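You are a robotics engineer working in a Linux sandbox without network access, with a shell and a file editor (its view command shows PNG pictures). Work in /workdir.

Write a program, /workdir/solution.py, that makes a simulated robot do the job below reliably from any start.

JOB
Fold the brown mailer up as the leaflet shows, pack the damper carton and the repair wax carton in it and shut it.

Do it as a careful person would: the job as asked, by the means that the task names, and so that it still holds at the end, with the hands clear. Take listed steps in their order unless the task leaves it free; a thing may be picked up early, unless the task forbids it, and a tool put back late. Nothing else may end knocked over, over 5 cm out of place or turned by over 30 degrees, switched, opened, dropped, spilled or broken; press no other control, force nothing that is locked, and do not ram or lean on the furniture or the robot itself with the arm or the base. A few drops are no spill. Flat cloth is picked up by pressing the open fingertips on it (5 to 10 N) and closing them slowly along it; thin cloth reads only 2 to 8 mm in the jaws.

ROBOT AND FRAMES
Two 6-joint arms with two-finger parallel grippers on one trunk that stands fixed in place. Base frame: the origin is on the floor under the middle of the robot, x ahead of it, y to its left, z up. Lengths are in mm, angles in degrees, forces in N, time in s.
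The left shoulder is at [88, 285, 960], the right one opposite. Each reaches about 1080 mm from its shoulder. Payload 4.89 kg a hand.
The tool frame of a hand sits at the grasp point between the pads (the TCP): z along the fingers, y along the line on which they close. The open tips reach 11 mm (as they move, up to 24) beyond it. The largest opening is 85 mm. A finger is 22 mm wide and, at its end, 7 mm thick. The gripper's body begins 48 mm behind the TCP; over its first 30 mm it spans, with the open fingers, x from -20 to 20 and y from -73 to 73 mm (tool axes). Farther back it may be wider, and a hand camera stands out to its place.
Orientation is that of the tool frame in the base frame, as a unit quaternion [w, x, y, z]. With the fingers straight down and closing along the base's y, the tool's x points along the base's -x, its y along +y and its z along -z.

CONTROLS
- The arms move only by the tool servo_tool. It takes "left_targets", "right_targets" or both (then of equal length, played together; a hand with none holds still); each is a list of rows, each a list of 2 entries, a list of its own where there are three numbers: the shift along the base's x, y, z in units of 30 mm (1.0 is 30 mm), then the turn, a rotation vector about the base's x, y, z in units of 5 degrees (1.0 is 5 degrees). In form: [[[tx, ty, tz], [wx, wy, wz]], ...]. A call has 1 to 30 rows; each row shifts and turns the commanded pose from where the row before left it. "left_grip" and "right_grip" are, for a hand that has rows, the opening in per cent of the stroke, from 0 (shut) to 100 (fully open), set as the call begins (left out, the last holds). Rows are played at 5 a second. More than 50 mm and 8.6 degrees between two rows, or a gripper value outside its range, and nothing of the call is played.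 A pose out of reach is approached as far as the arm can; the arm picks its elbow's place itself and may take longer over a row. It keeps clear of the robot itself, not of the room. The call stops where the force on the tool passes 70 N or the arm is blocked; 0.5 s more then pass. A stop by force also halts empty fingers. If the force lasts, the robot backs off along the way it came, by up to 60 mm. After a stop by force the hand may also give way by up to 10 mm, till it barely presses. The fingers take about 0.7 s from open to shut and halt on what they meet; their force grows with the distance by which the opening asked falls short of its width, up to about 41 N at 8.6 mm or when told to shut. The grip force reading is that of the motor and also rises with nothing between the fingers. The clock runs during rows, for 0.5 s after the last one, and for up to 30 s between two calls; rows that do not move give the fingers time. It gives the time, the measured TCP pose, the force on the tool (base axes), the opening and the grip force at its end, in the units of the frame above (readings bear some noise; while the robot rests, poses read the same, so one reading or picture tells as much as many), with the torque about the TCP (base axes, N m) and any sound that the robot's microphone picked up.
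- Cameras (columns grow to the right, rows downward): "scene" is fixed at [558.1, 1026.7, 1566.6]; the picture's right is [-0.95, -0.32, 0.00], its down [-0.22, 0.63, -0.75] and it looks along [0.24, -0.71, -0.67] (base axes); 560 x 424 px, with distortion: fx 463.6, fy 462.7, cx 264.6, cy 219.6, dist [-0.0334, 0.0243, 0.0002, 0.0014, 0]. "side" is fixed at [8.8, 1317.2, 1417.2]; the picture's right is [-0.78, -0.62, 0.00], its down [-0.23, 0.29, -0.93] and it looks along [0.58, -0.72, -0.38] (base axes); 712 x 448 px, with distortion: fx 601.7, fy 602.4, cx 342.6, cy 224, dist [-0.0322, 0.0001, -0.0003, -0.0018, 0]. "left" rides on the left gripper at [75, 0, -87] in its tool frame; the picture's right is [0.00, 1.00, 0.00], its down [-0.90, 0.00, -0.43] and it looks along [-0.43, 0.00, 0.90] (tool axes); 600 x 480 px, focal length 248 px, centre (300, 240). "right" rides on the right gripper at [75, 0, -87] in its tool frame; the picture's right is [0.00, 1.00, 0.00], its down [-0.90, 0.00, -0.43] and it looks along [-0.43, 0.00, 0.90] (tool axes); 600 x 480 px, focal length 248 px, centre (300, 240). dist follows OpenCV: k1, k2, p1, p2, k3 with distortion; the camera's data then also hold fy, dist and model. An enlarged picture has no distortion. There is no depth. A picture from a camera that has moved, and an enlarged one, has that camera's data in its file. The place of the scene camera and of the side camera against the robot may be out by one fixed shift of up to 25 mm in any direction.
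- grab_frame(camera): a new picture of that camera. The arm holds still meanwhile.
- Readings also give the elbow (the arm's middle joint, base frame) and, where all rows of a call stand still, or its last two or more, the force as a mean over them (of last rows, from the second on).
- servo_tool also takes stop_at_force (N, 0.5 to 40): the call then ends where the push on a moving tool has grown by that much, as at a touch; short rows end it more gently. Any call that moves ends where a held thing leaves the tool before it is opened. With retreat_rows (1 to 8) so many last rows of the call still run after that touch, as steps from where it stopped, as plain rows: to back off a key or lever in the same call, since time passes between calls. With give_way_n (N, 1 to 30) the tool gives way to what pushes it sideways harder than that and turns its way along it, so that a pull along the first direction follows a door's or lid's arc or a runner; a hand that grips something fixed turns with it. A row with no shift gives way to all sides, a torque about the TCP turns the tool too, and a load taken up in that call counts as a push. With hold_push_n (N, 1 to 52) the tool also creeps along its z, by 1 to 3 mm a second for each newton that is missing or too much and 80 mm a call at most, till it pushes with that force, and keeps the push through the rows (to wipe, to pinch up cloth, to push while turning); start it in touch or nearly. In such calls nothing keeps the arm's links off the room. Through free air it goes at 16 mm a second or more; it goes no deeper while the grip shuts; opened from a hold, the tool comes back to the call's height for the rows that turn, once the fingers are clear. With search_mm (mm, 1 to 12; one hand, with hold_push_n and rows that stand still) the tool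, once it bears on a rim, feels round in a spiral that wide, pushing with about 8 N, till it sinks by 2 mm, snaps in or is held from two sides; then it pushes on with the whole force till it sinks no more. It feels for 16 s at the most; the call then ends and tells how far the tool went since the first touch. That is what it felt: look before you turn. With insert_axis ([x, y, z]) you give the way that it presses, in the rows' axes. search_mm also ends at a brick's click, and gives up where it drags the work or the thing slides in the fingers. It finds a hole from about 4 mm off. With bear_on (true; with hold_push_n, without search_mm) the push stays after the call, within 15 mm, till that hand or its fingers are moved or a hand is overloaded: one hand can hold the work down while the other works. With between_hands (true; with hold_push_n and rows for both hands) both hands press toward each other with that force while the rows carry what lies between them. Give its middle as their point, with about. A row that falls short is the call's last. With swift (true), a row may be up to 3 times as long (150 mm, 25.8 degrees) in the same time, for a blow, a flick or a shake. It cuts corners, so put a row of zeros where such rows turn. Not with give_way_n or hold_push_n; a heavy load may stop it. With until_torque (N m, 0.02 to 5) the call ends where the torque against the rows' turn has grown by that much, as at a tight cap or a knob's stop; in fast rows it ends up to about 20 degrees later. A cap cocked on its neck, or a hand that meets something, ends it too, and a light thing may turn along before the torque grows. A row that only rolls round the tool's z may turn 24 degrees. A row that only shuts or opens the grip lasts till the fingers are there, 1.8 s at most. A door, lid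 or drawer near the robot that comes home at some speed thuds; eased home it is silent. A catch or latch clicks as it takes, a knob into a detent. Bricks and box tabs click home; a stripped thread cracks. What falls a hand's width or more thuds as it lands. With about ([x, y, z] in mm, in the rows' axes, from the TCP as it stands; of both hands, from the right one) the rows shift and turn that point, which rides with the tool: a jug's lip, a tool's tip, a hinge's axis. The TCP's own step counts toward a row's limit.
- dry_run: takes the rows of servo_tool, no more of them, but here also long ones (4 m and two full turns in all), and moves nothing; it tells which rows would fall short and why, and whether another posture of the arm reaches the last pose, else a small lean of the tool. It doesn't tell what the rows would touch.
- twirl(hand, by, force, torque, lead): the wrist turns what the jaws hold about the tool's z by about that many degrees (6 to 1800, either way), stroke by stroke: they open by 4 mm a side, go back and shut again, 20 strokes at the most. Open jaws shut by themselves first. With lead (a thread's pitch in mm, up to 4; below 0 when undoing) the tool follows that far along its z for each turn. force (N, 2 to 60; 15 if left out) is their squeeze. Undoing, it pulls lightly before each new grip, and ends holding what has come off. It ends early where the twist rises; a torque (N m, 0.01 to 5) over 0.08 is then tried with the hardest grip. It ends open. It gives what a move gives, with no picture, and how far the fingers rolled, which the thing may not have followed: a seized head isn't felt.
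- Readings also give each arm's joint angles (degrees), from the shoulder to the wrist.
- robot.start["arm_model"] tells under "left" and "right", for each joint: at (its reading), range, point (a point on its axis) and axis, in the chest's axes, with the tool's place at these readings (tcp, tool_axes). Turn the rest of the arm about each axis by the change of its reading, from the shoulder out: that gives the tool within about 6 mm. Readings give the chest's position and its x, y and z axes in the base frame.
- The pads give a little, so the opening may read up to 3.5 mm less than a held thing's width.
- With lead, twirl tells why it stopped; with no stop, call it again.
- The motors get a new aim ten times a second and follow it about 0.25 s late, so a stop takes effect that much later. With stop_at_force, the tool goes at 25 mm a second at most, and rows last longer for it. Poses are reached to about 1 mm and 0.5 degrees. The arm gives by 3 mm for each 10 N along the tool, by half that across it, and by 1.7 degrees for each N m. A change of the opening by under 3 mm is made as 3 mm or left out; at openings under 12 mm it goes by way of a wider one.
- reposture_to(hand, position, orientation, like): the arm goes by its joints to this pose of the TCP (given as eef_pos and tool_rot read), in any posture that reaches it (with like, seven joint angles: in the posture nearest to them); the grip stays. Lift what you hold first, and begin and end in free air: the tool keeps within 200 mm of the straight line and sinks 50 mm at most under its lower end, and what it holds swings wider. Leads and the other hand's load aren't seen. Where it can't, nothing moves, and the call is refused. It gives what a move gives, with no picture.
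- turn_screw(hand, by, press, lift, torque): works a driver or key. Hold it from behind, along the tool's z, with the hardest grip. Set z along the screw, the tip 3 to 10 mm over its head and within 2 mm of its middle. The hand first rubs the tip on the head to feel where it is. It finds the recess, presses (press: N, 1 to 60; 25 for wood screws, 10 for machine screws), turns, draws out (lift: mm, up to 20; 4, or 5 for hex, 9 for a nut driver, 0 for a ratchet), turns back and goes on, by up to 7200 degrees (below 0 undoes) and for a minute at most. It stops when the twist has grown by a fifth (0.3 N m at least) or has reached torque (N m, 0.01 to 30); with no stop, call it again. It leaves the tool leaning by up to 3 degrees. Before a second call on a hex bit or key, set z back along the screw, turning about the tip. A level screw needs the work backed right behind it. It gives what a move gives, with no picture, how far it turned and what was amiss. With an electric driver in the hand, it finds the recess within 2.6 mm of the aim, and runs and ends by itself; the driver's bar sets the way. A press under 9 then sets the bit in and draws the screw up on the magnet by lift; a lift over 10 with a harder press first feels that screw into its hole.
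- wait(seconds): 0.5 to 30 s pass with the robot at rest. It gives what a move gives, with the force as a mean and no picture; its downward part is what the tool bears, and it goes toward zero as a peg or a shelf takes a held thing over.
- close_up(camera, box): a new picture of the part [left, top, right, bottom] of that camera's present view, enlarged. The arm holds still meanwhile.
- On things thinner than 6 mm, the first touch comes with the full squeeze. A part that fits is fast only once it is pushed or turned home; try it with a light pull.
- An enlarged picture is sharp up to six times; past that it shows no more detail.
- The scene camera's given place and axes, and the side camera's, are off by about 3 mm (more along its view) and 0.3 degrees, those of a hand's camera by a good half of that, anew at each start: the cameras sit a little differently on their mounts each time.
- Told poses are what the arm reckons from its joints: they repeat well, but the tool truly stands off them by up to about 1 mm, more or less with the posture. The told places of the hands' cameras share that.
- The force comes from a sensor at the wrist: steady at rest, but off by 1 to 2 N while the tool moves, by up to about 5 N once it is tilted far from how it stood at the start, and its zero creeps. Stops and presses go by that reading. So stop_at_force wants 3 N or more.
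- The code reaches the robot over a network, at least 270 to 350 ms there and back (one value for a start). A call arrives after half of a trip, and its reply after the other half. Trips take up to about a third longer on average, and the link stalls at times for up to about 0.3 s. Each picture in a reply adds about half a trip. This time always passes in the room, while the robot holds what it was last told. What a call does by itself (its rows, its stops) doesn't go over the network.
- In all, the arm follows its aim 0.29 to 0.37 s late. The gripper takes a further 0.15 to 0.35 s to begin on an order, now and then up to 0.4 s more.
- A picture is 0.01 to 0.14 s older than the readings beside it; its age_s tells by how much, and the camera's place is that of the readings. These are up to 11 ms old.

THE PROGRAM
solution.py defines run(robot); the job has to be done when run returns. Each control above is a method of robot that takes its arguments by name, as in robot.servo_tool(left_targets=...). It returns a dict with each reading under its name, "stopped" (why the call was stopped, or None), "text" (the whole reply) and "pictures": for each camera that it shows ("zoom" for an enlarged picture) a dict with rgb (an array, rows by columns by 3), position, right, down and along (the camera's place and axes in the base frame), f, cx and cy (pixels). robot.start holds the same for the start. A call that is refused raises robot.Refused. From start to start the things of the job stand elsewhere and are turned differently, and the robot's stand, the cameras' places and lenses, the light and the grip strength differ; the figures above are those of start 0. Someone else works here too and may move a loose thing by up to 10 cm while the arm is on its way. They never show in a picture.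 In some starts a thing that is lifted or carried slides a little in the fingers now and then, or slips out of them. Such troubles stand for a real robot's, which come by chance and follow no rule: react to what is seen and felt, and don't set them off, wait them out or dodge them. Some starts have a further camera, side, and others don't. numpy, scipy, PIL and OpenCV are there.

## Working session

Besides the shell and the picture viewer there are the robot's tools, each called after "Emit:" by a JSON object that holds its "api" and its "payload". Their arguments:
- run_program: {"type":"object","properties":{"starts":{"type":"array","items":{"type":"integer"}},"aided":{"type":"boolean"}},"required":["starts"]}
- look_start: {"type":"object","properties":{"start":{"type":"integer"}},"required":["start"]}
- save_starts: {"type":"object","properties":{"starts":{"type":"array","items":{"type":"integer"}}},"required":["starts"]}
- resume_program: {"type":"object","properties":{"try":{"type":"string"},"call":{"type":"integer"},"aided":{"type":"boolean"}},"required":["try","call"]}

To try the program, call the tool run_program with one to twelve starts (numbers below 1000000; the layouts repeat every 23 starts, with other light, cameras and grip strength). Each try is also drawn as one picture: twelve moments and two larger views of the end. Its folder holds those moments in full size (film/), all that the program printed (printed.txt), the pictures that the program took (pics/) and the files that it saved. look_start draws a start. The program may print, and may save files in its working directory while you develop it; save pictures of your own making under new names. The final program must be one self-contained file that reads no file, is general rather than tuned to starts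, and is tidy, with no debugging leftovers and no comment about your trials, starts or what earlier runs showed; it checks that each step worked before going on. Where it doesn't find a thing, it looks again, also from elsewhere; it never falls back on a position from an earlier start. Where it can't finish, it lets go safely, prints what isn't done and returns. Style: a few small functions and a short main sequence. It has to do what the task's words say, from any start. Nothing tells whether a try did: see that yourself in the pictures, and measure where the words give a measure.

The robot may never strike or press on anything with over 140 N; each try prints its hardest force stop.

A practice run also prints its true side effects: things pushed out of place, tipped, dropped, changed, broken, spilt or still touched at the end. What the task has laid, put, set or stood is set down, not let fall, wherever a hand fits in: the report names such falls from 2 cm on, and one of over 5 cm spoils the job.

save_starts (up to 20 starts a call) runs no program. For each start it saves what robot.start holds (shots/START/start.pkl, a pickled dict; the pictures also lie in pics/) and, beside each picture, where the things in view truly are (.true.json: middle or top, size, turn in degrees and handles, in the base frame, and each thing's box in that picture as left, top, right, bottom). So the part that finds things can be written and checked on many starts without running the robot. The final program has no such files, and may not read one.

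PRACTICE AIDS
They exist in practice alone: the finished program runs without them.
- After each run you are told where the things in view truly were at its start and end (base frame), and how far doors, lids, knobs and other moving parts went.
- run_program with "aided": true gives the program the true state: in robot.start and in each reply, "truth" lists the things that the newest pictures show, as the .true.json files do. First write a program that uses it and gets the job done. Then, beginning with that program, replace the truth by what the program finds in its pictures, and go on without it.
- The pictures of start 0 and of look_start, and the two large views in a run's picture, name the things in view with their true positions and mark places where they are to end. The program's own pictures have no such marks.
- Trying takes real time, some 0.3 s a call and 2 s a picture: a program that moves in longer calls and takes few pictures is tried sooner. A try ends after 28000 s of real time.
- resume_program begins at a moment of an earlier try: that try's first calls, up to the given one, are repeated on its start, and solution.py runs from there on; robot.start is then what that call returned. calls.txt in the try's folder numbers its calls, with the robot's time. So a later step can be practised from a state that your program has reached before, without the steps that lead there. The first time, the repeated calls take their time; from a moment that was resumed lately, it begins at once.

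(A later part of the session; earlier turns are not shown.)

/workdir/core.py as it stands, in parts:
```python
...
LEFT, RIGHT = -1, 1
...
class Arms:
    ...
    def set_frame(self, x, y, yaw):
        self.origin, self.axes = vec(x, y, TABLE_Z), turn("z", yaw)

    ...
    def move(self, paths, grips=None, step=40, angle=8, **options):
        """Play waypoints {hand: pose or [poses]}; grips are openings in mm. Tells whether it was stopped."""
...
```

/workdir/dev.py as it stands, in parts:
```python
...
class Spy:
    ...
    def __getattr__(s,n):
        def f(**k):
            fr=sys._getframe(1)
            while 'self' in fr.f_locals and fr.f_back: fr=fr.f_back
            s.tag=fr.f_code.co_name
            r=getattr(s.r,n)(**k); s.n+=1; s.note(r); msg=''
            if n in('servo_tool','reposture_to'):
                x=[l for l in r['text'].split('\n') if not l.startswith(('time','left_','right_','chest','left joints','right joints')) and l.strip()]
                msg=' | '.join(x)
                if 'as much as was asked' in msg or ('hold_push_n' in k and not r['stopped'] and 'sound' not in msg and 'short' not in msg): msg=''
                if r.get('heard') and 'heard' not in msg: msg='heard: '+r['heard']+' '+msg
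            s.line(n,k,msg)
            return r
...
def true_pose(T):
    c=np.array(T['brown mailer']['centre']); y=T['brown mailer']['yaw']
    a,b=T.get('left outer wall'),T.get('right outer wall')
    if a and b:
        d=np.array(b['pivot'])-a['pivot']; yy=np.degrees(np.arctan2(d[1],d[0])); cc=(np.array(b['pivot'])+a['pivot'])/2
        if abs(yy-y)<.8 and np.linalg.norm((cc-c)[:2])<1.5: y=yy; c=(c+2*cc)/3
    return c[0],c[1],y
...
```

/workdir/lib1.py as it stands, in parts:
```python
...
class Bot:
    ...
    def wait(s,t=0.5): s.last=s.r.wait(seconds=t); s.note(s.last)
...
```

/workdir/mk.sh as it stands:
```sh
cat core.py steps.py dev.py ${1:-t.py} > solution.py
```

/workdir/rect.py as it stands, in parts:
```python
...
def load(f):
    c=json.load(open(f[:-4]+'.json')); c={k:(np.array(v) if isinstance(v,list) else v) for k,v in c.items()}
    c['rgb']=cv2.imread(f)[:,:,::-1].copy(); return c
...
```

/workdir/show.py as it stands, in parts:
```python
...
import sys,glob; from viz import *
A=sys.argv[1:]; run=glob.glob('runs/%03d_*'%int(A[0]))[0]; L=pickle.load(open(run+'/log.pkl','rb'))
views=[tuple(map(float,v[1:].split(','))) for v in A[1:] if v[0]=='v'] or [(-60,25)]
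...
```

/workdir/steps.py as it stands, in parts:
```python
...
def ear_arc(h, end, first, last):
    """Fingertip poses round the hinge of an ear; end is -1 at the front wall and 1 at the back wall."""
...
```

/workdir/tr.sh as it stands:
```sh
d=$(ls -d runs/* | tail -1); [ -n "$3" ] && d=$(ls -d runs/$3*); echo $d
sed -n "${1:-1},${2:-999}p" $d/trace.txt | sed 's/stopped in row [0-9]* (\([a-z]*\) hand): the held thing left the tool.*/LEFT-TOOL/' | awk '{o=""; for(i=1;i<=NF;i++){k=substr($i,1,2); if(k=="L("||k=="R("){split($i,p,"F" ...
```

Emit:
{"api": "run_program", "payload": {"starts": [9,5,19], "aided": true}}

```text
start 9: the program crashed; ended at 246 s after 93 calls; force stops 2, the hardest at 134 N; side effects: sm mailer front is still touched; picture: runs/028_start9/film.png
truly, at the start (base frame, mm): brown mailer middle [709.0, 235.0, 741.0], turned -90.0 degrees; damper carton middle [816.0, -109.0, 761.0], turned 84.0 degrees; brown mailer inside top [713.0, 235.0, 743.0], turned -90.0 degrees; repair wax carton middle [737.0, -101.0, 760.0], turned 84.0 degrees; brown mailer left front ear middle [622.0, 350.0, 741.0], turned to -0.0 degrees (shut 90.0, open 0.0); brown mailer front wall middle [621.0, 235.0, 741.0], turned to 0.0 degrees (shut 90.0, open 0.0); brown mailer left outer wall middle [708.0, 360.0, 741.0], turned to -0.0 degrees (shut 90.0, open 0.0); brown mailer left wall top middle [708.0, 395.0, 741.0], turned to 0.0 degrees (shut 90.0, open 0.0); brown mailer left inner wall middle [708.0, 429.0, 741.0], turned to 0.0 degrees (shut 90.0, open 0.0); brown mailer right front ear middle [622.0, 120.0, 741.0], turned to -0.0 degrees (shut 90.0, open 0.0); brown mailer left back ear middle [795.0, 350.0, 741.0],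 turned to 0.0 degrees (shut 90.0, open 0.0); brown mailer back wall middle [797.0, 235.0, 741.0], turned to -0.0 degrees (shut 90.0, open 0.0); brown mailer right outer wall middle [709.0, 110.0, 741.0], turned to -0.0 degrees (shut 90.0, open 0.0); brown mailer right wall top middle [709.0, 75.0, 741.0], turned to 0.0 degrees (shut 90.0, open 0.0); brown mailer right back ear middle [796.0, 120.0, 741.0], turned to 0.0 degrees (shut 90.0, open 0.0); brown mailer right inner wall middle [709.0, 41.0, 741.0], turned to 0.0 degrees (shut 90.0, open 0.0)
truly, at the end (base frame, mm): brown mailer middle [631.0, 269.0, 742.0], turned -74.0 degrees; damper carton middle [816.0, -109.0, 761.0], turned 84.0 degrees; brown mailer inside top [635.0, 270.0, 743.0], turned -74.0 degrees; repair wax carton middle [737.0, -101.0, 760.0], turned 84.0 degrees; brown mailer front wall middle [577.0, 253.0, 773.0], turned to 89.8 degrees (shut 90.0, open 0.0); brown mailer right front ear middle [623.0, 155.0, 772.0], turned to 46.7 degrees (shut 90.0, open 0.0); brown mailer right back ear middle [700.0, 192.0, 779.0], turned to 84.9 degrees (shut 90.0, open 0.0); brown mailer right outer wall middle [665.0, 148.0, 742.0], turned to 0.0 degrees (shut 90.0, open 0.0); brown mailer left front ear middle [576.0, 348.0, 772.0], turned to 85.8 degrees (shut 90.0, open 0.0); brown mailer back wall middle [698.0, 287.0, 771.0], turned to 66.4 degrees (shut 90.0, open 0.0); brown mailer right wall top middle [674.0, 115.0, 742.0], turned to 0.8 degrees (shut 90.0, open 0.0); brown mailer left inner wall middle [580.0, 453.0, 767.0], turned to 1.0 degrees (shut 90.0, open 0.0); brown mailer left back ear middle [651.0, 369.0, 779.0], turned to 87.3 degrees (shut 90.0, open 0.0); brown mailer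 left wall top middle [589.0, 421.0, 757.0], turned to 0.9 degrees (shut 90.0, open 0.0); brown mailer left outer wall middle [598.0, 388.0, 749.0], turned to 13.6 degrees (shut 90.0, open 0.0); brown mailer lid middle [732.0, 297.0, 849.0], turned to -0.5 degrees (shut 90.0, open 0.0)
truly, parts that move: brown mailer left front ear turns from 90 (shut) to 0 (open) degrees: -0 at the start, -24 to 163.9 on the way, 85.8 at the end; brown mailer front wall turns from 90 (shut) to 0 (open) degrees: 0 at the start, -3 to 146.1 on the way, 89.8 at the end; brown mailer left outer wall turns from 90 (shut) to 0 (open) degrees: -0 at the start, -3.1 to 33.4 on the way, 13.6 at the end; brown mailer left wall top turns from 90 (shut) to 0 (open) degrees: 0 at the start, -0.6 to 1.1 on the way, 0.9 at the end; brown mailer left inner wall turns from 90 (shut) to 0 (open) degrees: 0 at the start, 0 to 1.2 on the way, 1 at the end; brown mailer right front ear turns from 90 (shut) to 0 (open) degrees: -0 at the start, -24 to 84.7 on the way, 46.7 at the end; brown mailer left back ear turns from 90 (shut) to 0 (open) degrees: 0 at the start, -9 to 162.9 on the way, 87.3 at the end; brown mailer back wall turns from 90 (shut) to 0 (open) degrees: -0 at the start, -0.6 to 142.6 on the way, 66.4 at the end
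6 {}
27 {'lbe': -3, 'bw': 76, 'rbe': -3}
39 {'lfe': -10, 'fw': 79, 'rfe': -10, 'lbe': -3, 'bw': 76, 'rbe': -3}
52 {'lfe': -10, 'fw': 62, 'rfe': -11, 'lbe': -3, 'bw': 59, 'rbe': 86}
65 {'lfe': 86, 'fw': 70, 'rfe': -11, 'lbe': 89, 'bw': 65, 'rbe': 86}
87 {'lfe': 86, 'fw': 80, 'low': 14, 'rfe': 47, 'lbe': 87, 'bw': 67, 'rbe': 85}
Traceback (most recent call last):
  File "solution.py", line 414, in run
    try: main(a,r)
         ~~~~^^^^^
  File "solution.py", line 427, in main
    fix(); fold_side(a,LEFT,None)
           ~~~~~~~~~^^^^^^^^^^^^^
  File "solution.py", line 351, in fold_side
    roll_side(a, h)
    ~~~~~~~~~^^^^^^
  File "solution.py", line 334, in roll_side
    a.move({h: path[1:]}, step=12)
    ~~~~~~^^^^^^^^^^^^^^^^^^^^^^^^
  File "solution.py", line 114, in move
    self.last = self.robot.servo_tool(**rows, **options)
                ~~~~~~~~~~~~~~~~~~~~~^^^^^^^^^^^^^^^^^^^
  File "solution.py", line 369, in f
    r=getattr(s.r,n)(**k); s.n+=1; s.note(r); msg=''
Refused: row 1 steps farther than a row can; nothing moved

start 5: the program ran to its end; ended at 275 s after 107 calls; force stops 0; side effects: none; picture: runs/028_start5/film.png
truly, at the start (base frame, mm): brown mailer middle [726.0, 61.0, 741.0], turned -61.0 degrees; damper carton middle [783.0, -276.0, 761.0], turned 121.0 degrees; brown mailer inside top [729.0, 63.0, 743.0], turned -61.0 degrees; repair wax carton middle [714.0, -317.0, 760.0], turned 121.0 degrees; brown mailer left front ear middle [595.0, 120.0, 741.0], turned to -0.0 degrees (shut 90.0, open 0.0); brown mailer left wall top middle [649.0, 201.0, 741.0], turned to 0.0 degrees (shut 90.0, open 0.0); brown mailer left outer wall middle [666.0, 170.0, 741.0], turned to -0.0 degrees (shut 90.0, open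 0.0); brown mailer left inner wall middle [633.0, 231.0, 741.0], turned to 0.0 degrees (shut 90.0, open 0.0); brown mailer front wall middle [649.0, 19.0, 741.0], turned to 0.0 degrees (shut 90.0, open 0.0); brown mailer left back ear middle [747.0, 203.0, 741.0], turned to 0.0 degrees (shut 90.0, open 0.0); brown mailer back wall middle [803.0, 103.0, 741.0], turned to -0.0 degrees (shut 90.0, open 0.0); brown mailer right front ear middle [705.0, -82.0, 741.0], turned to -0.0 degrees (shut 90.0, open 0.0); spares board middle [755.0, -292.0, 746.0], turned 121.0 degrees; brown mailer right outer wall middle [786.0, -49.0, 741.0], turned to -0.0 degrees (shut 90.0, open 0.0); brown mailer left lid wing middle [829.0, 237.0, 741.0], turned to 0.0 degrees (shut 90.0, open 0.0); brown mailer right wall top middle [802.0, -80.0, 741.0], turned to 0.0 degrees (shut 90.0, open 0.0)
truly, at the end (base frame, mm): brown mailer middle [606.0, 149.0, 741.0], turned -90.0 degrees; damper carton middle [783.0, -276.0, 761.0], turned 121.0 degrees; brown mailer inside top [610.0, 149.0, 743.0], turned -90.0 degrees; repair wax carton middle [714.0, -317.0, 760.0], turned 121.0 degrees; brown mailer right inner wall middle [606.0, 29.0, 809.0], turned to 68.5 degrees (shut 90.0, open 0.0); brown mailer right front ear middle [568.0, 57.0, 776.0], turned to 86.2 degrees (shut 90.0, open 0.0); brown mailer left front ear middle [568.0, 241.0, 776.0], turned to 86.2 degrees (shut 90.0, open 0.0); brown mailer right wall top middle [606.0, 7.0, 786.0], turned to 30.5 degrees (shut 90.0, open 0.0); brown mailer left lid wing middle [704.0, 254.0, 852.0], turned to 0.0 degrees (shut 90.0, open 0.0); brown mailer right outer wall middle [606.0, 32.0, 762.0], turned to 40.5 degrees (shut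 90.0, open 0.0); brown mailer left back ear middle [650.0, 242.0, 778.0], turned to 84.0 degrees (shut 90.0, open 0.0); brown mailer right back ear middle [650.0, 55.0, 778.0], turned to 80.2 degrees (shut 90.0, open 0.0); brown mailer left outer wall middle [606.0, 274.0, 742.0], turned to 0.0 degrees (shut 90.0, open 0.0); brown mailer front wall middle [543.0, 149.0, 772.0], turned to 78.9 degrees (shut 90.0, open 0.0); brown mailer left wall top middle [606.0, 309.0, 742.0], turned to 1.1 degrees (shut 90.0, open 0.0); brown mailer right lid wing middle [703.0, 44.0, 853.0], turned to 1.3 degrees (shut 90.0, open 0.0)
truly, parts that move: brown mailer left front ear turns from 90 (shut) to 0 (open) degrees: -0 at the start, -22.8 to 164.8 on the way, 86.2 at the end; brown mailer left wall top turns from 90 (shut) to 0 (open) degrees: 0 at the start, -0.4 to 1.1 on the way, 1.1 at the end; brown mailer left outer wall turns from 90 (shut) to 0 (open) degrees: -0 at the start, -0 to 0.8 on the way, 0 at the end; brown mailer left inner wall turns from 90 (shut) to 0 (open) degrees: 0 at the start, 0 to 0.4 on the way, 0.4 at the end; brown mailer front wall turns from 90 (shut) to 0 (open) degrees: 0 at the start, -2.9 to 145.7 on the way, 78.9 at the end; brown mailer left back ear turns from 90 (shut) to 0 (open) degrees: 0 at the start, -9.3 to 161.2 on the way, 84 at the end; brown mailer back wall turns from 90 (shut) to 0 (open) degrees: -0 at the start, -0.5 to 142.6 on the way, 69.6 at the end; brown mailer right front ear turns from 90 (shut) to 0 (open) degrees: -0 at the start, -22.8 to 164.4 on the way, 86.2 at the end
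6 {}
27 {'lbe': -2, 'bw': 76, 'rbe': -2}
39 {'lfe': -10, 'fw': 78, 'lbe': -2, 'bw': 76, 'rfe': -10, 'rbe': -2}
52 {'lfe': -10, 'fw': 69, 'lbe': -2, 'bw': 64, 'rfe': 86, 'rbe': 84}
65 {'lfe': 86, 'fw': 69, 'lbe': 84, 'bw': 64, 'rfe': 86, 'rbe': 84}
88 {'lfe': 86, 'fw': 79, 'lbe': 84, 'bw': 74, 'rfe': 86, 'row': 40, 'rwt': 31, 'riw': 69, 'rbe': 80}
107 {'lfe': 86, 'fw': 79, 'lbe': 84, 'bw': 70, 'rfe': 86, 'row': 40, 'rwt': 30, 'riw': 68, 'rbe': 80}

start 19: the program ran to its end; ended at 270 s after 107 calls; force stops 0; side effects: none; picture: runs/028_start19/film.png
truly, at the start (base frame, mm): brown mailer middle [776.0, 98.0, 741.0], turned -117.0 degrees; damper carton middle [947.0, -240.0, 761.0], turned 82.0 degrees; brown mailer inside top [780.0, 96.0, 743.0], turned -117.0 degrees; repair wax carton middle [868.0, -229.0, 760.0], turned 82.0 degrees; brown mailer front wall middle [698.0, 138.0, 741.0], turned to 0.0 degrees (shut 90.0, open 0.0); brown mailer right front ear middle [647.0, 35.0, 741.0], turned to -0.0 degrees (shut 90.0, open 0.0); brown mailer right inner wall middle [689.0, -75.0, 741.0], turned to 0.0 degrees (shut 90.0, open 0.0); brown mailer left front ear middle [751.0, 240.0, 741.0], turned to -0.0 degrees (shut 90.0, open 0.0); brown mailer right wall top middle [704.0, -45.0, 741.0], turned to 0.0 degrees (shut 90.0, open 0.0); brown mailer right outer wall middle [720.0, -13.0, 741.0], turned to -0.0 degrees (shut 90.0, open 0.0); brown mailer right back ear middle [802.0, -44.0, 741.0], turned to 0.0 degrees (shut 90.0, open 0.0); spares board middle [915.0, -236.0, 746.0], turned 82.0 degrees; brown mailer left outer wall middle [833.0, 210.0, 741.0], turned to -0.0 degrees (shut 90.0, open 0.0); brown mailer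 left wall top middle [848.0, 241.0, 741.0], turned to 0.0 degrees (shut 90.0, open 0.0); brown mailer right lid wing middle [885.0, -75.0, 741.0], turned to 0.0 degrees (shut 90.0, open 0.0); brown mailer back wall middle [855.0, 58.0, 741.0], turned to -0.0 degrees (shut 90.0, open 0.0)
truly, at the end (base frame, mm): brown mailer middle [656.0, 149.0, 741.0], turned -90.0 degrees; damper carton middle [947.0, -240.0, 761.0], turned 82.0 degrees; brown mailer inside top [660.0, 149.0, 743.0], turned -90.0 degrees; repair wax carton middle [868.0, -229.0, 760.0], turned 82.0 degrees; brown mailer left inner wall middle [656.0, 271.0, 810.0], turned to 67.5 degrees (shut 90.0, open 0.0); brown mailer right inner wall middle [655.0, 25.0, 812.0], turned to 63.2 degrees (shut 90.0, open 0.0); brown mailer left wall top middle [656.0, 292.0, 785.0], turned to 28.6 degrees (shut 90.0, open 0.0); brown mailer right front ear middle [618.0, 58.0, 776.0], turned to 87.1 degrees (shut 90.0, open 0.0); brown mailer left front ear middle [618.0, 240.0, 776.0], turned to 87.3 degrees (shut 90.0, open 0.0); brown mailer right wall top middle [655.0, 6.0, 786.0], turned to 26.2 degrees (shut 90.0, open 0.0); brown mailer left lid wing middle [749.0, 254.0, 854.0], turned to 0.0 degrees (shut 90.0, open 0.0); brown mailer left outer wall middle [656.0, 267.0, 762.0], turned to 39.8 degrees (shut 90.0, open 0.0); brown mailer left back ear middle [698.0, 244.0, 778.0], turned to 79.0 degrees (shut 90.0, open 0.0); brown mailer right outer wall middle [655.0, 32.0, 762.0], turned to 40.4 degrees (shut 90.0, open 0.0); brown mailer right back ear middle [698.0, 56.0, 778.0], turned to 83.2 degrees (shut 90.0, open 0.0); brown mailer right lid wing middle [748.0, 44.0, 854.0], turned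 to 1.3 degrees (shut 90.0, open 0.0)
truly, parts that move: brown mailer front wall turns from 90 (shut) to 0 (open) degrees: 0 at the start, -2.6 to 145.9 on the way, 78.9 at the end; brown mailer right front ear turns from 90 (shut) to 0 (open) degrees: -0 at the start, -23.3 to 166 on the way, 87.1 at the end; brown mailer right inner wall turns from 90 (shut) to 0 (open) degrees: 0 at the start, 0 to 117.2 on the way, 63.2 at the end; brown mailer left front ear turns from 90 (shut) to 0 (open) degrees: -0 at the start, -23.3 to 166.5 on the way, 87.3 at the end; brown mailer right wall top turns from 90 (shut) to 0 (open) degrees: 0 at the start, -0.5 to 41.6 on the way, 26.2 at the end; brown mailer right outer wall turns from 90 (shut) to 0 (open) degrees: -0 at the start, -0 to 90.3 on the way, 40.4 at the end; brown mailer right back ear turns from 90 (shut) to 0 (open) degrees: 0 at the start, -7.4 to 161.5 on the way, 83.2 at the end; brown mailer left outer wall turns from 90 (shut) to 0 (open) degrees: -0 at the start, -0 to 89.8 on the way, 39.8 at the end
6 {}
27 {'bw': 75}
39 {'fw': 78, 'rfe': -10, 'lfe': -10, 'bw': 74}
52 {'fw': 69, 'rfe': 87, 'lfe': -10, 'rbe': 85, 'bw': 64}
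65 {'fw': 69, 'rfe': 87, 'lfe': 87, 'rbe': 85, 'bw': 65, 'lbe': 84}
88 {'fw': 79, 'rfe': 87, 'riw': 63, 'lfe': 87, 'rwt': 26, 'row': 40, 'rbe': 83, 'bw': 74, 'lbe': 84}
107 {'fw': 79, 'rfe': 87, 'riw': 63, 'lfe': 87, 'rwt': 26, 'row': 40, 'rbe': 83, 'low': 40, 'lwt': 29, 'bw': 72, 'lbe': 79, 'liw': 68}
```

```bash
cd /workdir && for d in $(ls -d runs/* | tail -3); do echo $d; cat $d/printed.txt | cut -c1-300; grep -E "crease|!" $d/trace.txt | cut -c1-200; done
```

```text
runs/028_start19
6 {}
27 {'bw': 75}
39 {'fw': 78, 'rfe': -10, 'lfe': -10, 'bw': 74}
52 {'fw': 69, 'rfe': 87, 'lfe': -10, 'rbe': 85, 'bw': 64}
65 {'fw': 69, 'rfe': 87, 'lfe': 87, 'rbe': 85, 'bw': 65, 'lbe': 84}
88 {'fw': 79, 'rfe': 87, 'riw': 63, 'lfe': 87, 'rwt': 26, 'row': 40, 'rbe': 83, 'bw': 74, 'lbe': 84}
107 {'fw': 79, 'rfe': 87, 'riw': 63, 'lfe': 87, 'rwt': 26, 'row': 40, 'rbe': 83, 'low': 40, 'lwt': 29, 'bw': 72, 'lbe': 79, 'liw': 68}
21 crease L(-32,22,46)F-2,1,2 R(167,4,-8)w86F-1,-6,31 bw=132 l=1
22 crease L(-32,20,35)F-2,3,21 R(167,4,-8)w86F0,-6,31 rbe=-7 bw=142 lbe=-7 M=2,-7,1y0t0
23 crease L(-32,33,50)F-2,0,0 R(167,4,-8)w86F0,-6,31 rbe=-1 bw=118 lbe=-1 M=1,-10,2y1t0
34 crease L(-66,18,5)F0,-5,36 R(32,-20,44)F-2,-1,3 fw=133
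35 crease L(-66,18,5)F0,-5,35 R(32,-14,32)F0,-1,20 fw=146 rfe=-23 lfe=-23
36 crease L(-66,18,5)F1,-5,36 R(32,-30,49)F-1,0,4 fw=124 rfe=-10 lfe=-10
82 roll_side R(88,0,78) riw=78 rwt=36 row=40 bw=74 !stopped in row 3 (right hand): the held thing left the tool; the commanded pose is now the measured one
103 roll_side L(-127,-30,141) low=40 lwt=29 bw=72 liw=68 M=1,0,2y0t0 !stopped in row 3 (left hand): the held thing left the tool; the commanded pose is now the measured one
runs/028_start5
6 {}
27 {'lbe': -2, 'bw': 76, 'rbe': -2}
39 {'lfe': -10, 'fw': 78, 'lbe': -2, 'bw': 76, 'rfe': -10, 'rbe': -2}
52 {'lfe': -10, 'fw': 69, 'lbe': -2, 'bw': 64, 'rfe': 86, 'rbe': 84}
65 {'lfe': 86, 'fw': 69, 'lbe': 84, 'bw': 64, 'rfe': 86, 'rbe': 84}
88 {'lfe': 86, 'fw': 79, 'lbe': 84, 'bw': 74, 'rfe': 86, 'row': 40, 'rwt': 31, 'riw': 69, 'rbe': 80}
107 {'lfe': 86, 'fw': 79, 'lbe': 84, 'bw': 70, 'rfe': 86, 'row': 40, 'rwt': 30, 'riw': 68, 'rbe': 80}
21 crease L(-32,23,46)F-2,1,2 R(167,4,-8)w86F2,-6,33 bw=134 l=2
22 crease L(-32,21,35)F0,5,26 R(167,4,-8)w86F1,-6,32 lbe=-9 bw=143 rbe=-9 M=2,-3,1y-1t0
23 crease L(-32,34,51)F-2,1,1 R(167,4,-8)w86F1,-6,33 lbe=-2 bw=123 rbe=-2 M=2,-3,2y-1t0
34 crease L(-67,19,4)F-2,-6,36 R(31,-19,45)F-2,-1,3 fw=133
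35 crease L(-67,19,4)F-1,-5,35 R(30,-14,32)F-1,-1,19 lfe=-23 fw=146 rfe=-23
36 crease L(-67,19,4)F-2,-6,36 R(32,-29,49)F1,-1,3 lfe=-10 fw=124 rfe=-10
83 roll_side L(-22,-57,27)w3F-1,0,2 R(85,0,72)F0,0,2 row=40 rwt=39 riw=81 rbe=88 M=-1,-1,2y0t0 !stopped in row 6 (right hand): the held thing left the tool; the commanded pose is now the measured one
92 roll_side L(-169,-100,116) bw=72 !left hand out of reach, approached as far as the arm can: row 10 (row 10: the arm would meet the robot's body; short by 8.0 mm and 7.0 degrees)
runs/028_start9
6 {}
27 {'lbe': -3, 'bw': 76, 'rbe': -3}
39 {'lfe': -10, 'fw': 79, 'rfe': -10, 'lbe': -3, 'bw': 76, 'rbe': -3}
52 {'lfe': -10, 'fw': 62, 'rfe': -11, 'lbe': -3, 'bw': 59, 'rbe': 86}
65 {'lfe': 86, 'fw': 70, 'rfe': -11, 'lbe': 89, 'bw': 65, 'rbe': 86}
87 {'lfe': 86, 'fw': 80, 'low': 14, 'rfe': 47, 'lbe': 87, 'bw': 67, 'rbe': 85}
Traceback (most recent call last):
  File "solution.py", line 414, in run
    try: main(a,r)
         ~~~~^^^^^
  File "solution.py", line 427, in main
    fix(); fold_side(a,LEFT,None)
           ~~~~~~~~~^^^^^^^^^^^^^
  File "solution.py", line 351, in fold_side
    roll_side(a, h)
    ~~~~~~~~~^^^^^^
  File "solution.py", line 334, in roll_side
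    a.move({h: path[1:]}, step=12)
    ~~~~~~^^^^^^^^^^^^^^^^^^^^^^^^
  File "solution.py", line 114, in move
    self.last = self.robot.servo_tool(**rows, **options)
                ~~~~~~~~~~~~~~~~~~~~~^^^^^^^^^^^^^^^^^^^
  File "solution.py", line 369, in f
    r=getattr(s.r,n)(**k); s.n+=1; s.note(r); msg=''
Refused: row 1 steps farther than a row can; nothing moved
21 crease L(-32,21,47)F-2,1,1 R(167,4,-8)w86F0,-9,32 bw=134 l=2
22 crease L(-33,20,35)F1,6,26 R(167,4,-8)w86F0,-8,32 lbe=-9 bw=143 rbe=-9 M=2,-4,1y-1t0
23 crease L(-33,32,51) R(167,4,-8)w86F1,-9,32 lbe=-3 bw=123 rbe=-3 M=2,-5,2y-1t0
34 crease L(-67,17,5)F0,-7,36 R(32,-19,44)F0,-2,1 lfe=-1 fw=134 rfe=-1
35 crease L(-67,17,5)F0,-6,36 R(31,-14,32)F1,-2,19 lfe=-24 fw=146 rfe=-24
36 crease L(-67,17,5)F0,-6,36 R(32,-31,48)F0,-2,0 lfe=-10 fw=124 rfe=-10
45 fold_ears L(-170,6,-6)w86F-3,-2,6 R(85,25,29) lwt=-1 liw=1 rfe=-9 bw=58 rbe=130 riw=1 M=-8,-21,1y-7t0 !stops so far: 1, the hardest at 134 N | stopped in row 10 (left hand): the force on the tool p
46 fold_ears L(-170,6,-6)w86F0,0,8 R(110,14,100) lwt=0 liw=0 rbe=86 l=0 M=-8,-20,2y-6t0 !stops so far: 1, the hardest at 134 N
47 fold_ears L(-171,6,-6)w86F-2,1,6 R(129,-111,22)F1,-2,2 fw=49 low=-3 lwt=1 liw=1 rfe=-23 row=1 M=-10,-5,3y-2t1 !stops so far: 1, the hardest at 134 N
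48 fold_ears L(-171,6,-6)w86F-2,1,7 R(57,-44,28) fw=62 low=-1 lwt=0 rfe=-11 bw=59 row=0 M=-14,11,2y3t0 !stops so far: 1, the hardest at 134 N
49 fold_ears L(-171,6,-6)w86F-2,1,7 R(118,-30,26)  !stops so far: 1, the hardest at 134 N
50 fold_ears L(-171,6,-6)w86F-3,1,6 R(144,-40,96)  !stops so far: 1, the hardest at 134 N
51 lift L(-170,5,82)w85  !stops so far: 1, the hardest at 134 N
53 hold R(169,5,1)w85 M=0,0,2y1t0 !stops so far: 1, the hardest at 134 N
56 fold_ears L(-127,111,21) R(168,5,-7)w86F0,-5,31  !stops so far: 1, the hardest at 134 N
57 fold_ears L(-55,45,26)F-2,-1,1 R(168,5,-7)w86F2,-4,31 low=0 lbe=163 bw=66 !stops so far: 1, the hardest at 134 N
58 fold_ears L(-116,29,24) R(168,5,-7)w86F3,-4,31 lbe=89 bw=65 !stops so far: 1, the hardest at 134 N
59 fold_ears L(-140,18,94) R(168,5,-7)w86F1,-6,31  !stops so far: 1, the hardest at 134 N
60 fold_ears L(-127,-111,20) R(168,5,-7)w86F2,-6,34  !stops so far: 1, the hardest at 134 N
61 fold_ears L(-56,-42,27) R(168,5,-7)w86F1,-6,31 lfe=164 fw=70 !stops so far: 1, the hardest at 134 N
62 fold_ears L(-116,-30,24) R(168,5,-7)w86F1,-6,31 lfe=86 !stops so far: 1, the hardest at 134 N
63 fold_ears L(-142,-39,94) R(168,5,-7)w86F3,-4,30  !stops so far: 1, the hardest at 134 N
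64 lift R(169,4,68)w85  !stops so far: 1, the hardest at 134 N
66 pinch_front_ L(-21,-68,27)w60 M=0,0,2y0t0 !stops so far: 1, the hardest at 134 N
67 pinch_front_ L(-22,-62,28)w20 fw=74 M=0,3,2y-1t0 !stops so far: 1, the hardest at 134 N
68 pinch_front_ L(-21,-57,28)w3 fw=90 M=-1,0,1y0t0 !stops so far: 1, the hardest at 134 N
69 carry L(-22,-56,28)w3F-1,1,3 bw=64 M=-2,0,2y0t0 !stops so far: 1, the hardest at 134 N
70 right_back_w L(-22,-57,28)w3F0,0,2 R(75,101,47) lbe=88 bw=74 rbe=85 rlw=1 M=-1,0,2y0t0 !stops so far: 1, the hardest at 134 N
71 right_back_w R(75,67,48) fw=91 bw=90 M=-1,-1,2y0t1 !stops so far: 1, the hardest at 134 N
72 right_back_w L(-22,-57,28)w3F-1,-1,4 R(215,-21,110) fw=90 bw=73 M=-1,-1,2y0t0 !stops so far: 1, the hardest at 134 N
73 roll_side L(-22,-57,28)w3F1,0,3 R(146,-101,-26) bw=70 !stops so far: 1, the hardest at 134 N
74 roll_side L(-25,-43,46)w8F-5,24,40 R(104,-11,99)F5,-16,-11 lfe=88 fw=92 low=33 liw=0 rfe=-4 row=3 M=-15,18,53y17t33 !stops so far: 1, the hardest at 134 N
75 roll_side L(-42,-45,42)w9F-3,7,6 R(94,0,77)w36F1,-7,-5 lfe=87 low=30 lwt=1 liw=1 rfe=3 row=2 M=-38,17,49y21t30 !stops so far: 2, the hardest at 134 N | stopped in row 11 (right hand): the force on 
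76 roll_side L(-50,-48,34)w10F-28,2,-16 R(87,1,37)w27F29,-1,22 lfe=88 low=22 rfe=81 bw=69 row=-4 M=-49,14,37y25t22 !stops so far: 2, the hardest at 134 N
77 roll_side L(-48,-49,34)w10F-23,1,-15 R(87,1,37)w20F20,-1,20 row=-2 M=-47,13,37y25t21 !stops so far: 2, the hardest at 134 N
78 roll_side L(-47,-50,34)w10F-20,1,-15 R(90,0,36)w15F17,-1,19 low=20 rfe=82 M=-45,13,35y24t20 !stops so far: 2, the hardest at 134 N
79 roll_side L(-46,-50,33)w10F-17,1,-17 R(92,0,36)F16,-2,19 low=18 rfe=70 M=-44,12,32y23t18 !stops so far: 2, the hardest at 134 N
80 roll_side L(-49,-49,36)w10F-28,-1,-11 R(98,1,31)w37F28,1,11 lfe=86 fw=91 low=19 rfe=85 row=-6 M=-47,13,34y24t19 !stops so far: 2, the hardest at 134 N
81 lift L(-42,-44,45)w9F-6,8,9 R(93,-6,83)w39F4,-8,-8 low=32 rfe=74 row=6 M=-39,18,52y22t32 !stops so far: 2, the hardest at 134 N
82 roll_side L(-41,-45,42)w9F0,9,4 R(89,-1,79)F-1,-10,-2 lfe=88 fw=92 low=30 rfe=47 row=0 M=-38,17,49y22t30 !stops so far: 2, the hardest at 134 N
83 roll_side L(-43,-45,40)w9F-4,9,-1 R(90,0,67)F5,-9,4 low=29 row=-11 M=-40,16,47y22t29 !stops so far: 2, the hardest at 134 N
84 roll_side L(-40,-46,42)w4F-2,5,5 R(129,-29,143)F0,-5,-4 lfe=86 fw=88 low=32 lbe=87 bw=68 row=6 rwt=4 riw=2 M=-23,13,51y8t32 !stops so far: 2, the hardest at 134 N
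85 fold_side L(-40,-45,43)w40 fw=80 low=14 bw=67 row=0 M=-35,25,1y16t0 !left hand out of reach, approached as far as the arm can: row 1 (row 1: the arm can't take that pose from this posture; short by
86 fold_side L(-120,-58,150)w40 rwt=1 riw=1 !stops so far: 2, the hardest at 134 N
88 pinch_front_ R(23,-67,30)w60 M=0,0,1y0t0 !stops so far: 2, the hardest at 134 N
89 pinch_front_ R(22,-62,29)w20  !stops so far: 2, the hardest at 134 N
90 pinch_front_ R(22,-57,30)w3 fw=90 bw=66 M=1,-1,2y0t0 !stops so far: 2, the hardest at 134 N
91 roll_side L(-157,-89,125)  !left hand out of reach, approached as far as the arm can: row 9 (row 9: the arm would meet the robot's body; short by 9.0 mm and 8.0 degrees) | stops 
92 roll_side L(-157,-89,126)  !left hand out of reach, approached as far as the arm can: row 1 (row 1: the arm would meet the robot's body; short by 11.0 mm and 3.0 degrees) | stops
```

```bash
cd /workdir && sed -n 39,46p runs/028_start9/trace.txt | cut -c1-330; sed -n 41,46p runs/028_start9/calls.txt; python - <<'E'
import pickle,numpy as np
for run in ('028_start9','028_start5'):
  L=pickle.load(open(f'runs/{run}/log.pkl','rb'))
  for l in L:
    if l[0] in(43,44,45,46): print(l[0],{k[:7]:v for k,v in l[2].items() if k.endswith(('angles','elbow'))})
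E
python show.py 28 44 45 v-90,60 v0,20 s1200 c0,-150,200 -n 2>&1 | head
```

```text
39 watch 
40 hold L(-167,5,0)w85 M=0,0,1y0t0
41 feel_down L(-168,5,-6)w85 M=0,0,2y0t0
42 hold L(-167,6,-7)w86F3,-7,31 
43 fold_ears L(-168,6,-7)w86F5,-6,32 R(128,112,21)F1,-1,2 
44 fold_ears L(-168,6,-7)w86F5,-4,31 R(56,46,26)F0,-2,1 bw=65 rbe=163
45 fold_ears L(-170,6,-6)w86F-3,-2,6 R(85,25,29) lwt=-1 liw=1 rfe=-9 bw=58 rbe=130 riw=1 M=-8,-21,1y-7t0 !stops so far: 1, the hardest at 134 N | stopped in row 10 (left hand): the force on the tool passed its limit at 134 N (the readings are from after th
46 fold_ears L(-170,6,-6)w86F0,0,8 R(110,14,100) lwt=0 liw=0 rbe=86 l=0 M=-8,-20,2y-6t0 !stops so far: 1, the hardest at 134 N
41 101.0 s servo_tool
42 103.2 s servo_tool
43 107.6 s servo_tool
44 113.4 s servo_tool
45 116.1 s servo_tool
46 117.7 s servo_tool
43 {'left_jo': [-21.0, 32.8, 0.0, 112.5, 138.1, 71.4, -111.2], 'left_el': [276.9, 495.8, 1317.1], 'right_j': [13.9, 61.3, 0.0, 71.9, 143.0, 35.8, 17.3], 'right_e': [420.1, -323.0, 1164.0]}
44 {'left_jo': [-21.0, 32.8, 0.0, 112.5, 138.1, 71.3, -111.2], 'left_el': [276.9, 495.8, 1317.1], 'right_j': [36.2, 53.4, 0.0, 75.7, 153.4, 92.2, 34.8], 'right_e': [331.0, -213.0, 1213.0]}
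45 {'left_jo': [-21.2, 32.7, 0.0, 112.0, 137.1, 71.6, -112.0], 'left_el': [276.9, 495.8, 1317.1], 'right_j': [33.0, 49.5, 0.0, 90.9, 174.4, 84.8, 33.4], 'right_e': [327.1, -238.1, 1235.9]}
46 {'left_jo': [-21.2, 32.7, 0.0, 112.3, 137.5, 71.4, -112.0], 'left_el': [277.0, 497.2, 1317.9], 'right_j': [31.6, 40.1, 0.0, 95.6, 169.5, 84.1, 32.1], 'right_e': [290.1, -270.9, 1284.9]}
43 {'left_jo': [-12.1, 33.7, 0.0, 111.7, 140.8, 70.7, -103.0], 'left_el': [291.9, 462.9, 1313.1], 'right_j': [7.2, 56.3, 0.0, 80.6, 139.3, 35.1, 8.4], 'right_e': [409.9, -368.1, 1196.0]}
44 {'left_jo': [-12.1, 33.7, 0.0, 111.6, 140.8, 70.7, -102.9], 'left_el': [291.9, 462.9, 1313.1], 'right_j': [30.3, 47.3, 0.0, 88.6, 160.7, 90.0, 30.3], 'right_e': [325.9, -255.9, 1248.1]}
45 {'left_jo': [-12.1, 33.7, 0.0, 111.6, 140.8, 70.7, -102.9], 'left_el': [291.9, 462.9, 1313.1], 'right_j': [12.6, 52.4, 0.0, 106.7, 198.5, 48.0, 28.2], 'right_e': [386.9, -340.0, 1220.0]}
46 {'left_jo': [-12.1, 33.7, 0.0, 111.6, 140.8, 70.7, -102.9], 'left_el': [291.9, 462.9, 1313.1], 'right_j': [10.2, 41.6, 0.0, 112.3, 191.6, 46.6, 25.8], 'right_e': [336.9, -363.1, 1277.9]}
44 fold_ears LR [] L [(0.0, 'pad+', 'left inner wall'), (0.0, 'pad-', 'left inner wall')] R [(0.0, 'pad+', 'right back ear'), (0.4, 'pad-', 'right back ear')]
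45 fold_ears LR [] L [(0.0, 'pad+', 'left inner wall'), (0.0, 'pad-', 'left inner wall')] R []
```

```bash
cd /workdir && sed -i "s/run=glob.glob('runs\/%03d_\*'%int(A\[0\]))\[0\]/run=glob.glob('runs\/%03d_*%s'%(int(A[0].split(':')[0]),A[0].split(':')[1] if ':' in A[0] else ''))[0]/" show.py && sed -i "s/if 'as much as was asked' in msg or/msg=re.sub(r'stops so far: [^|]*\\\\|? ?','',msg)\n                if 'as much as was asked' in msg or/" dev.py && cat > t.py <<'E'
def main(a,r):
    a.set_frame(*true_pose(r.T))
    print(a.origin)
    for t in range(165,65,-10):
        a.move({RIGHT: ear_arc(RIGHT, 1, t, t-10)[1:]}, step=12)
        if a.last['stopped']: print(a.last['text'])
E
./mk.sh; python show.py 28:start9 44 45 v-90,60 v0,20 s1200 c0,-150,200 -n
```

```text
44 fold_ears LR [] L [(0.0, 'pad+', 'left inner wall'), (0.0, 'pad-', 'left inner wall')] R [(0.0, 'pad+', 'right back ear'), (0.0, 'pad-', 'right back ear')]
45 fold_ears LR [] L [(0.0, 'pad+', 'left inner wall'), (0.0, 'pad-', 'left inner wall')] R [(0.0, 'pad+', 'right back ear'), (1.2, 'pad-', 'right back ear')]
```

Emit:
{"api": "resume_program", "payload": {"try": "runs/028_start9", "call": 44, "aided": true}}

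```text
start 9: the program ran to its end; ended at 128 s after 10 calls; force stops 0; side effects: sm mailer left inner is still touched; picture: runs/029_start9/film.png
truly, at the start (base frame, mm): brown mailer middle [709.0, 235.0, 741.0], turned -90.0 degrees; damper carton middle [816.0, -109.0, 761.0], turned 84.0 degrees; brown mailer inside top [713.0, 235.0, 743.0], turned -90.0 degrees; repair wax carton middle [737.0, -101.0, 760.0], turned 84.0 degrees; brown mailer left front ear middle [622.0, 350.0, 741.0], turned to -0.0 degrees (shut 90.0, open 0.0); brown mailer front wall middle [621.0, 235.0, 741.0], turned to 0.0 degrees (shut 90.0, open 0.0); brown mailer left outer wall middle [708.0, 360.0, 741.0], turned to -0.0 degrees (shut 90.0, open 0.0); brown mailer left wall top middle [708.0, 395.0, 741.0], turned to 0.0 degrees (shut 90.0, open 0.0); brown mailer left inner wall middle [708.0, 429.0, 741.0], turned to 0.0 degrees (shut 90.0, open 0.0); brown mailer right front ear middle [622.0, 120.0, 741.0], turned to -0.0 degrees (shut 90.0, open 0.0); brown mailer left back ear middle [795.0, 350.0, 741.0], turned to 0.0 degrees (shut 90.0, open 0.0); brown mailer back wall middle [797.0, 235.0, 741.0], turned to -0.0 degrees (shut 90.0, open 0.0); brown mailer right outer wall middle [709.0, 110.0, 741.0], turned to -0.0 degrees (shut 90.0, open 0.0); brown mailer right wall top middle [709.0, 75.0, 741.0], turned to 0.0 degrees (shut 90.0, open 0.0); brown mailer right back ear middle [796.0, 120.0, 741.0], turned to 0.0 degrees (shut 90.0, open 0.0); brown mailer right inner wall middle [709.0, 41.0, 741.0], turned to 0.0 degrees (shut 90.0, open 0.0)
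truly, at the end (base frame, mm): brown mailer middle [609.0, 235.0, 742.0], turned -93.0 degrees; damper carton middle [816.0, -109.0, 761.0], turned 84.0 degrees; brown mailer inside top [613.0, 235.0, 743.0], turned -93.0 degrees; repair wax carton middle [737.0, -101.0, 760.0], turned 84.0 degrees; brown mailer left wall top middle [617.0, 395.0, 741.0], turned to -0.6 degrees (shut 90.0, open 0.0); brown mailer left inner wall middle [618.0, 429.0, 741.0], turned to 0.6 degrees (shut 90.0, open 0.0); brown mailer right back ear middle [657.0, 141.0, 781.0], turned to 85.8 degrees (shut 90.0, open 0.0); brown mailer left outer wall middle [615.0, 360.0, 742.0], turned to 0.0 degrees (shut 90.0, open 0.0); brown mailer right outer wall middle [602.0, 110.0, 742.0], turned to 0.1 degrees (shut 90.0, open 0.0); brown mailer right wall top middle [601.0, 75.0, 742.0], turned to -0.1 degrees (shut 90.0, open 0.0); brown mailer right inner wall middle [599.0, 41.0, 742.0], turned to 0.3 degrees (shut 90.0, open 0.0); brown mailer left back ear middle [689.0, 346.0, 765.0], turned to -2.9 degrees (shut 90.0, open 0.0); brown mailer left front ear middle [548.0, 353.0, 770.0], turned to -9.8 degrees (shut 90.0, open 0.0); brown mailer right lid wing middle [729.0, 124.0, 837.0], turned to 0.0 degrees (shut 90.0, open 0.0); brown mailer right front ear middle [536.0, 124.0, 770.0], turned to -9.5 degrees (shut 90.0, open 0.0); brown mailer back wall middle [683.0, 231.0, 767.0], turned to 54.8 degrees (shut 90.0, open 0.0)
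truly, parts that move: brown mailer left front ear turns from 90 (shut) to 0 (open) degrees: -0 at the start, -24 to -0 on the way, -9.8 at the end; brown mailer front wall turns from 90 (shut) to 0 (open) degrees: 0 at the start, -3 to 146.1 on the way, 78.5 at the end; brown mailer left outer wall turns from 90 (shut) to 0 (open) degrees: -0 at the start, -0 to -0 on the way, 0 at the end; brown mailer left wall top turns from 90 (shut) to 0 (open) degrees: 0 at the start, -0.6 to 0 on the way, -0.6 at the end; brown mailer left inner wall turns from 90 (shut) to 0 (open) degrees: 0 at the start, 0 to 0.6 on the way, 0.6 at the end; brown mailer right front ear turns from 90 (shut) to 0 (open) degrees: -0 at the start, -24 to 0.4 on the way, -9.5 at the end; brown mailer left back ear turns from 90 (shut) to 0 (open) degrees: 0 at the start, -9 to 0 on the way, -2.9 at the end; brown mailer back wall turns from 90 (shut) to 0 (open) degrees: -0 at the start, -0.6 to 142.6 on the way, 54.8 at the end
[622. 235. 740.]
```

```bash
cd /workdir && ./tr.sh; cat runs/029*/printed.txt | cut -c1-400
```

```text
runs/029_start9
1 main L(-167,4,-6)w86F4,-4,31 R(60,39,28) dam:346,190,21 y173 t0 rep:337,111,20 y173 t0 rbe=151 bw=64 lbe=-3 lfe=-10 l=1 fw=79 rfe=-10 M=0,0,2y0t0
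2 main R(65,34,31) rbe=140
3 main R(70,29,31) lwt=-1 liw=1 rbe=143 bw=50 fw=78 M=0,-14,2y-4t0
4 main R(77,26,31) rbe=131
5 main R(82,24,31) rbe=121 bw=51
6 main R(89,23,29) rbe=109 bw=52
7 main R(95,22,28) rbe=98 bw=54
8 main R(102,23,28) rbe=86 bw=55 M=0,-13,2y-4t0
9 main R(110,25,26)
10 main R(116,29,25)
[622. 235. 740.]
```

View /workdir/m.png

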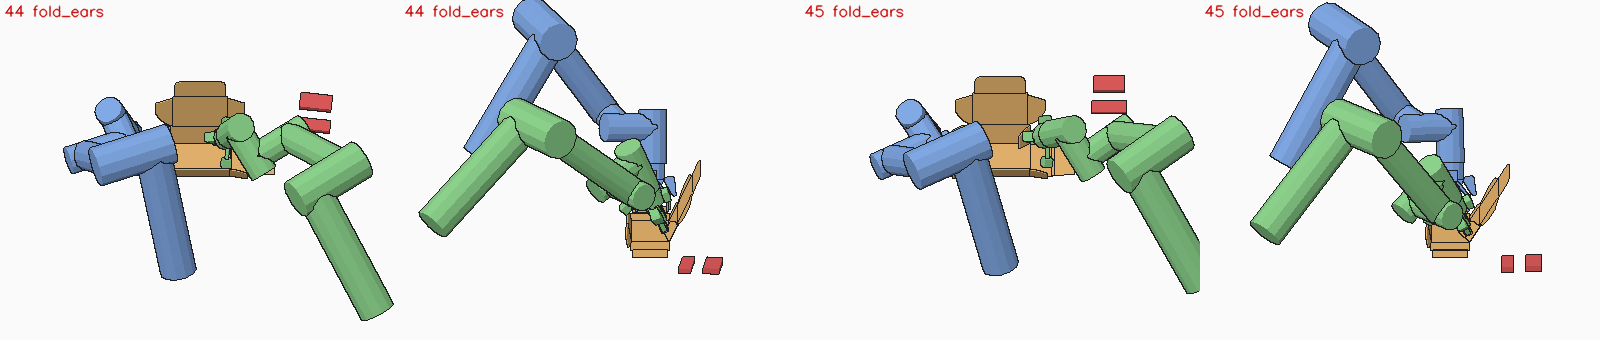

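```bash
cd /workdir && tail -11 runs/029_start9/calls.txt | tr '\n' ';'; cat > t.py <<'E'
def main(a,r):
    a.set_frame(*true_pose(r.T))
    for k in range(4): r.wait(seconds=1.5)
    for t in range(165,105,-5):
        a.move({RIGHT: ear_arc(RIGHT, 1, t, t-5)[1:]}, step=12)
        print(t,a.last['time'],a.last['left_eef_pos'],a.last['left_force'],a.last['right_force'],a.last.get('heard'),r.T['brown mailer']['centre'])
        if a.last['stopped']: print(a.last['text'])
E
./mk.sh
```

```text
44 113.4 s servo_tool;45 114.8 s servo_tool;46 116.3 s servo_tool;47 117.8 s servo_tool;48 119.2 s servo_tool;49 120.8 s servo_tool;50 122.2 s servo_tool;51 123.6 s servo_tool;52 125.0 s servo_tool;53 126.4 s servo_tool;54 127.8 s servo_tool;
```

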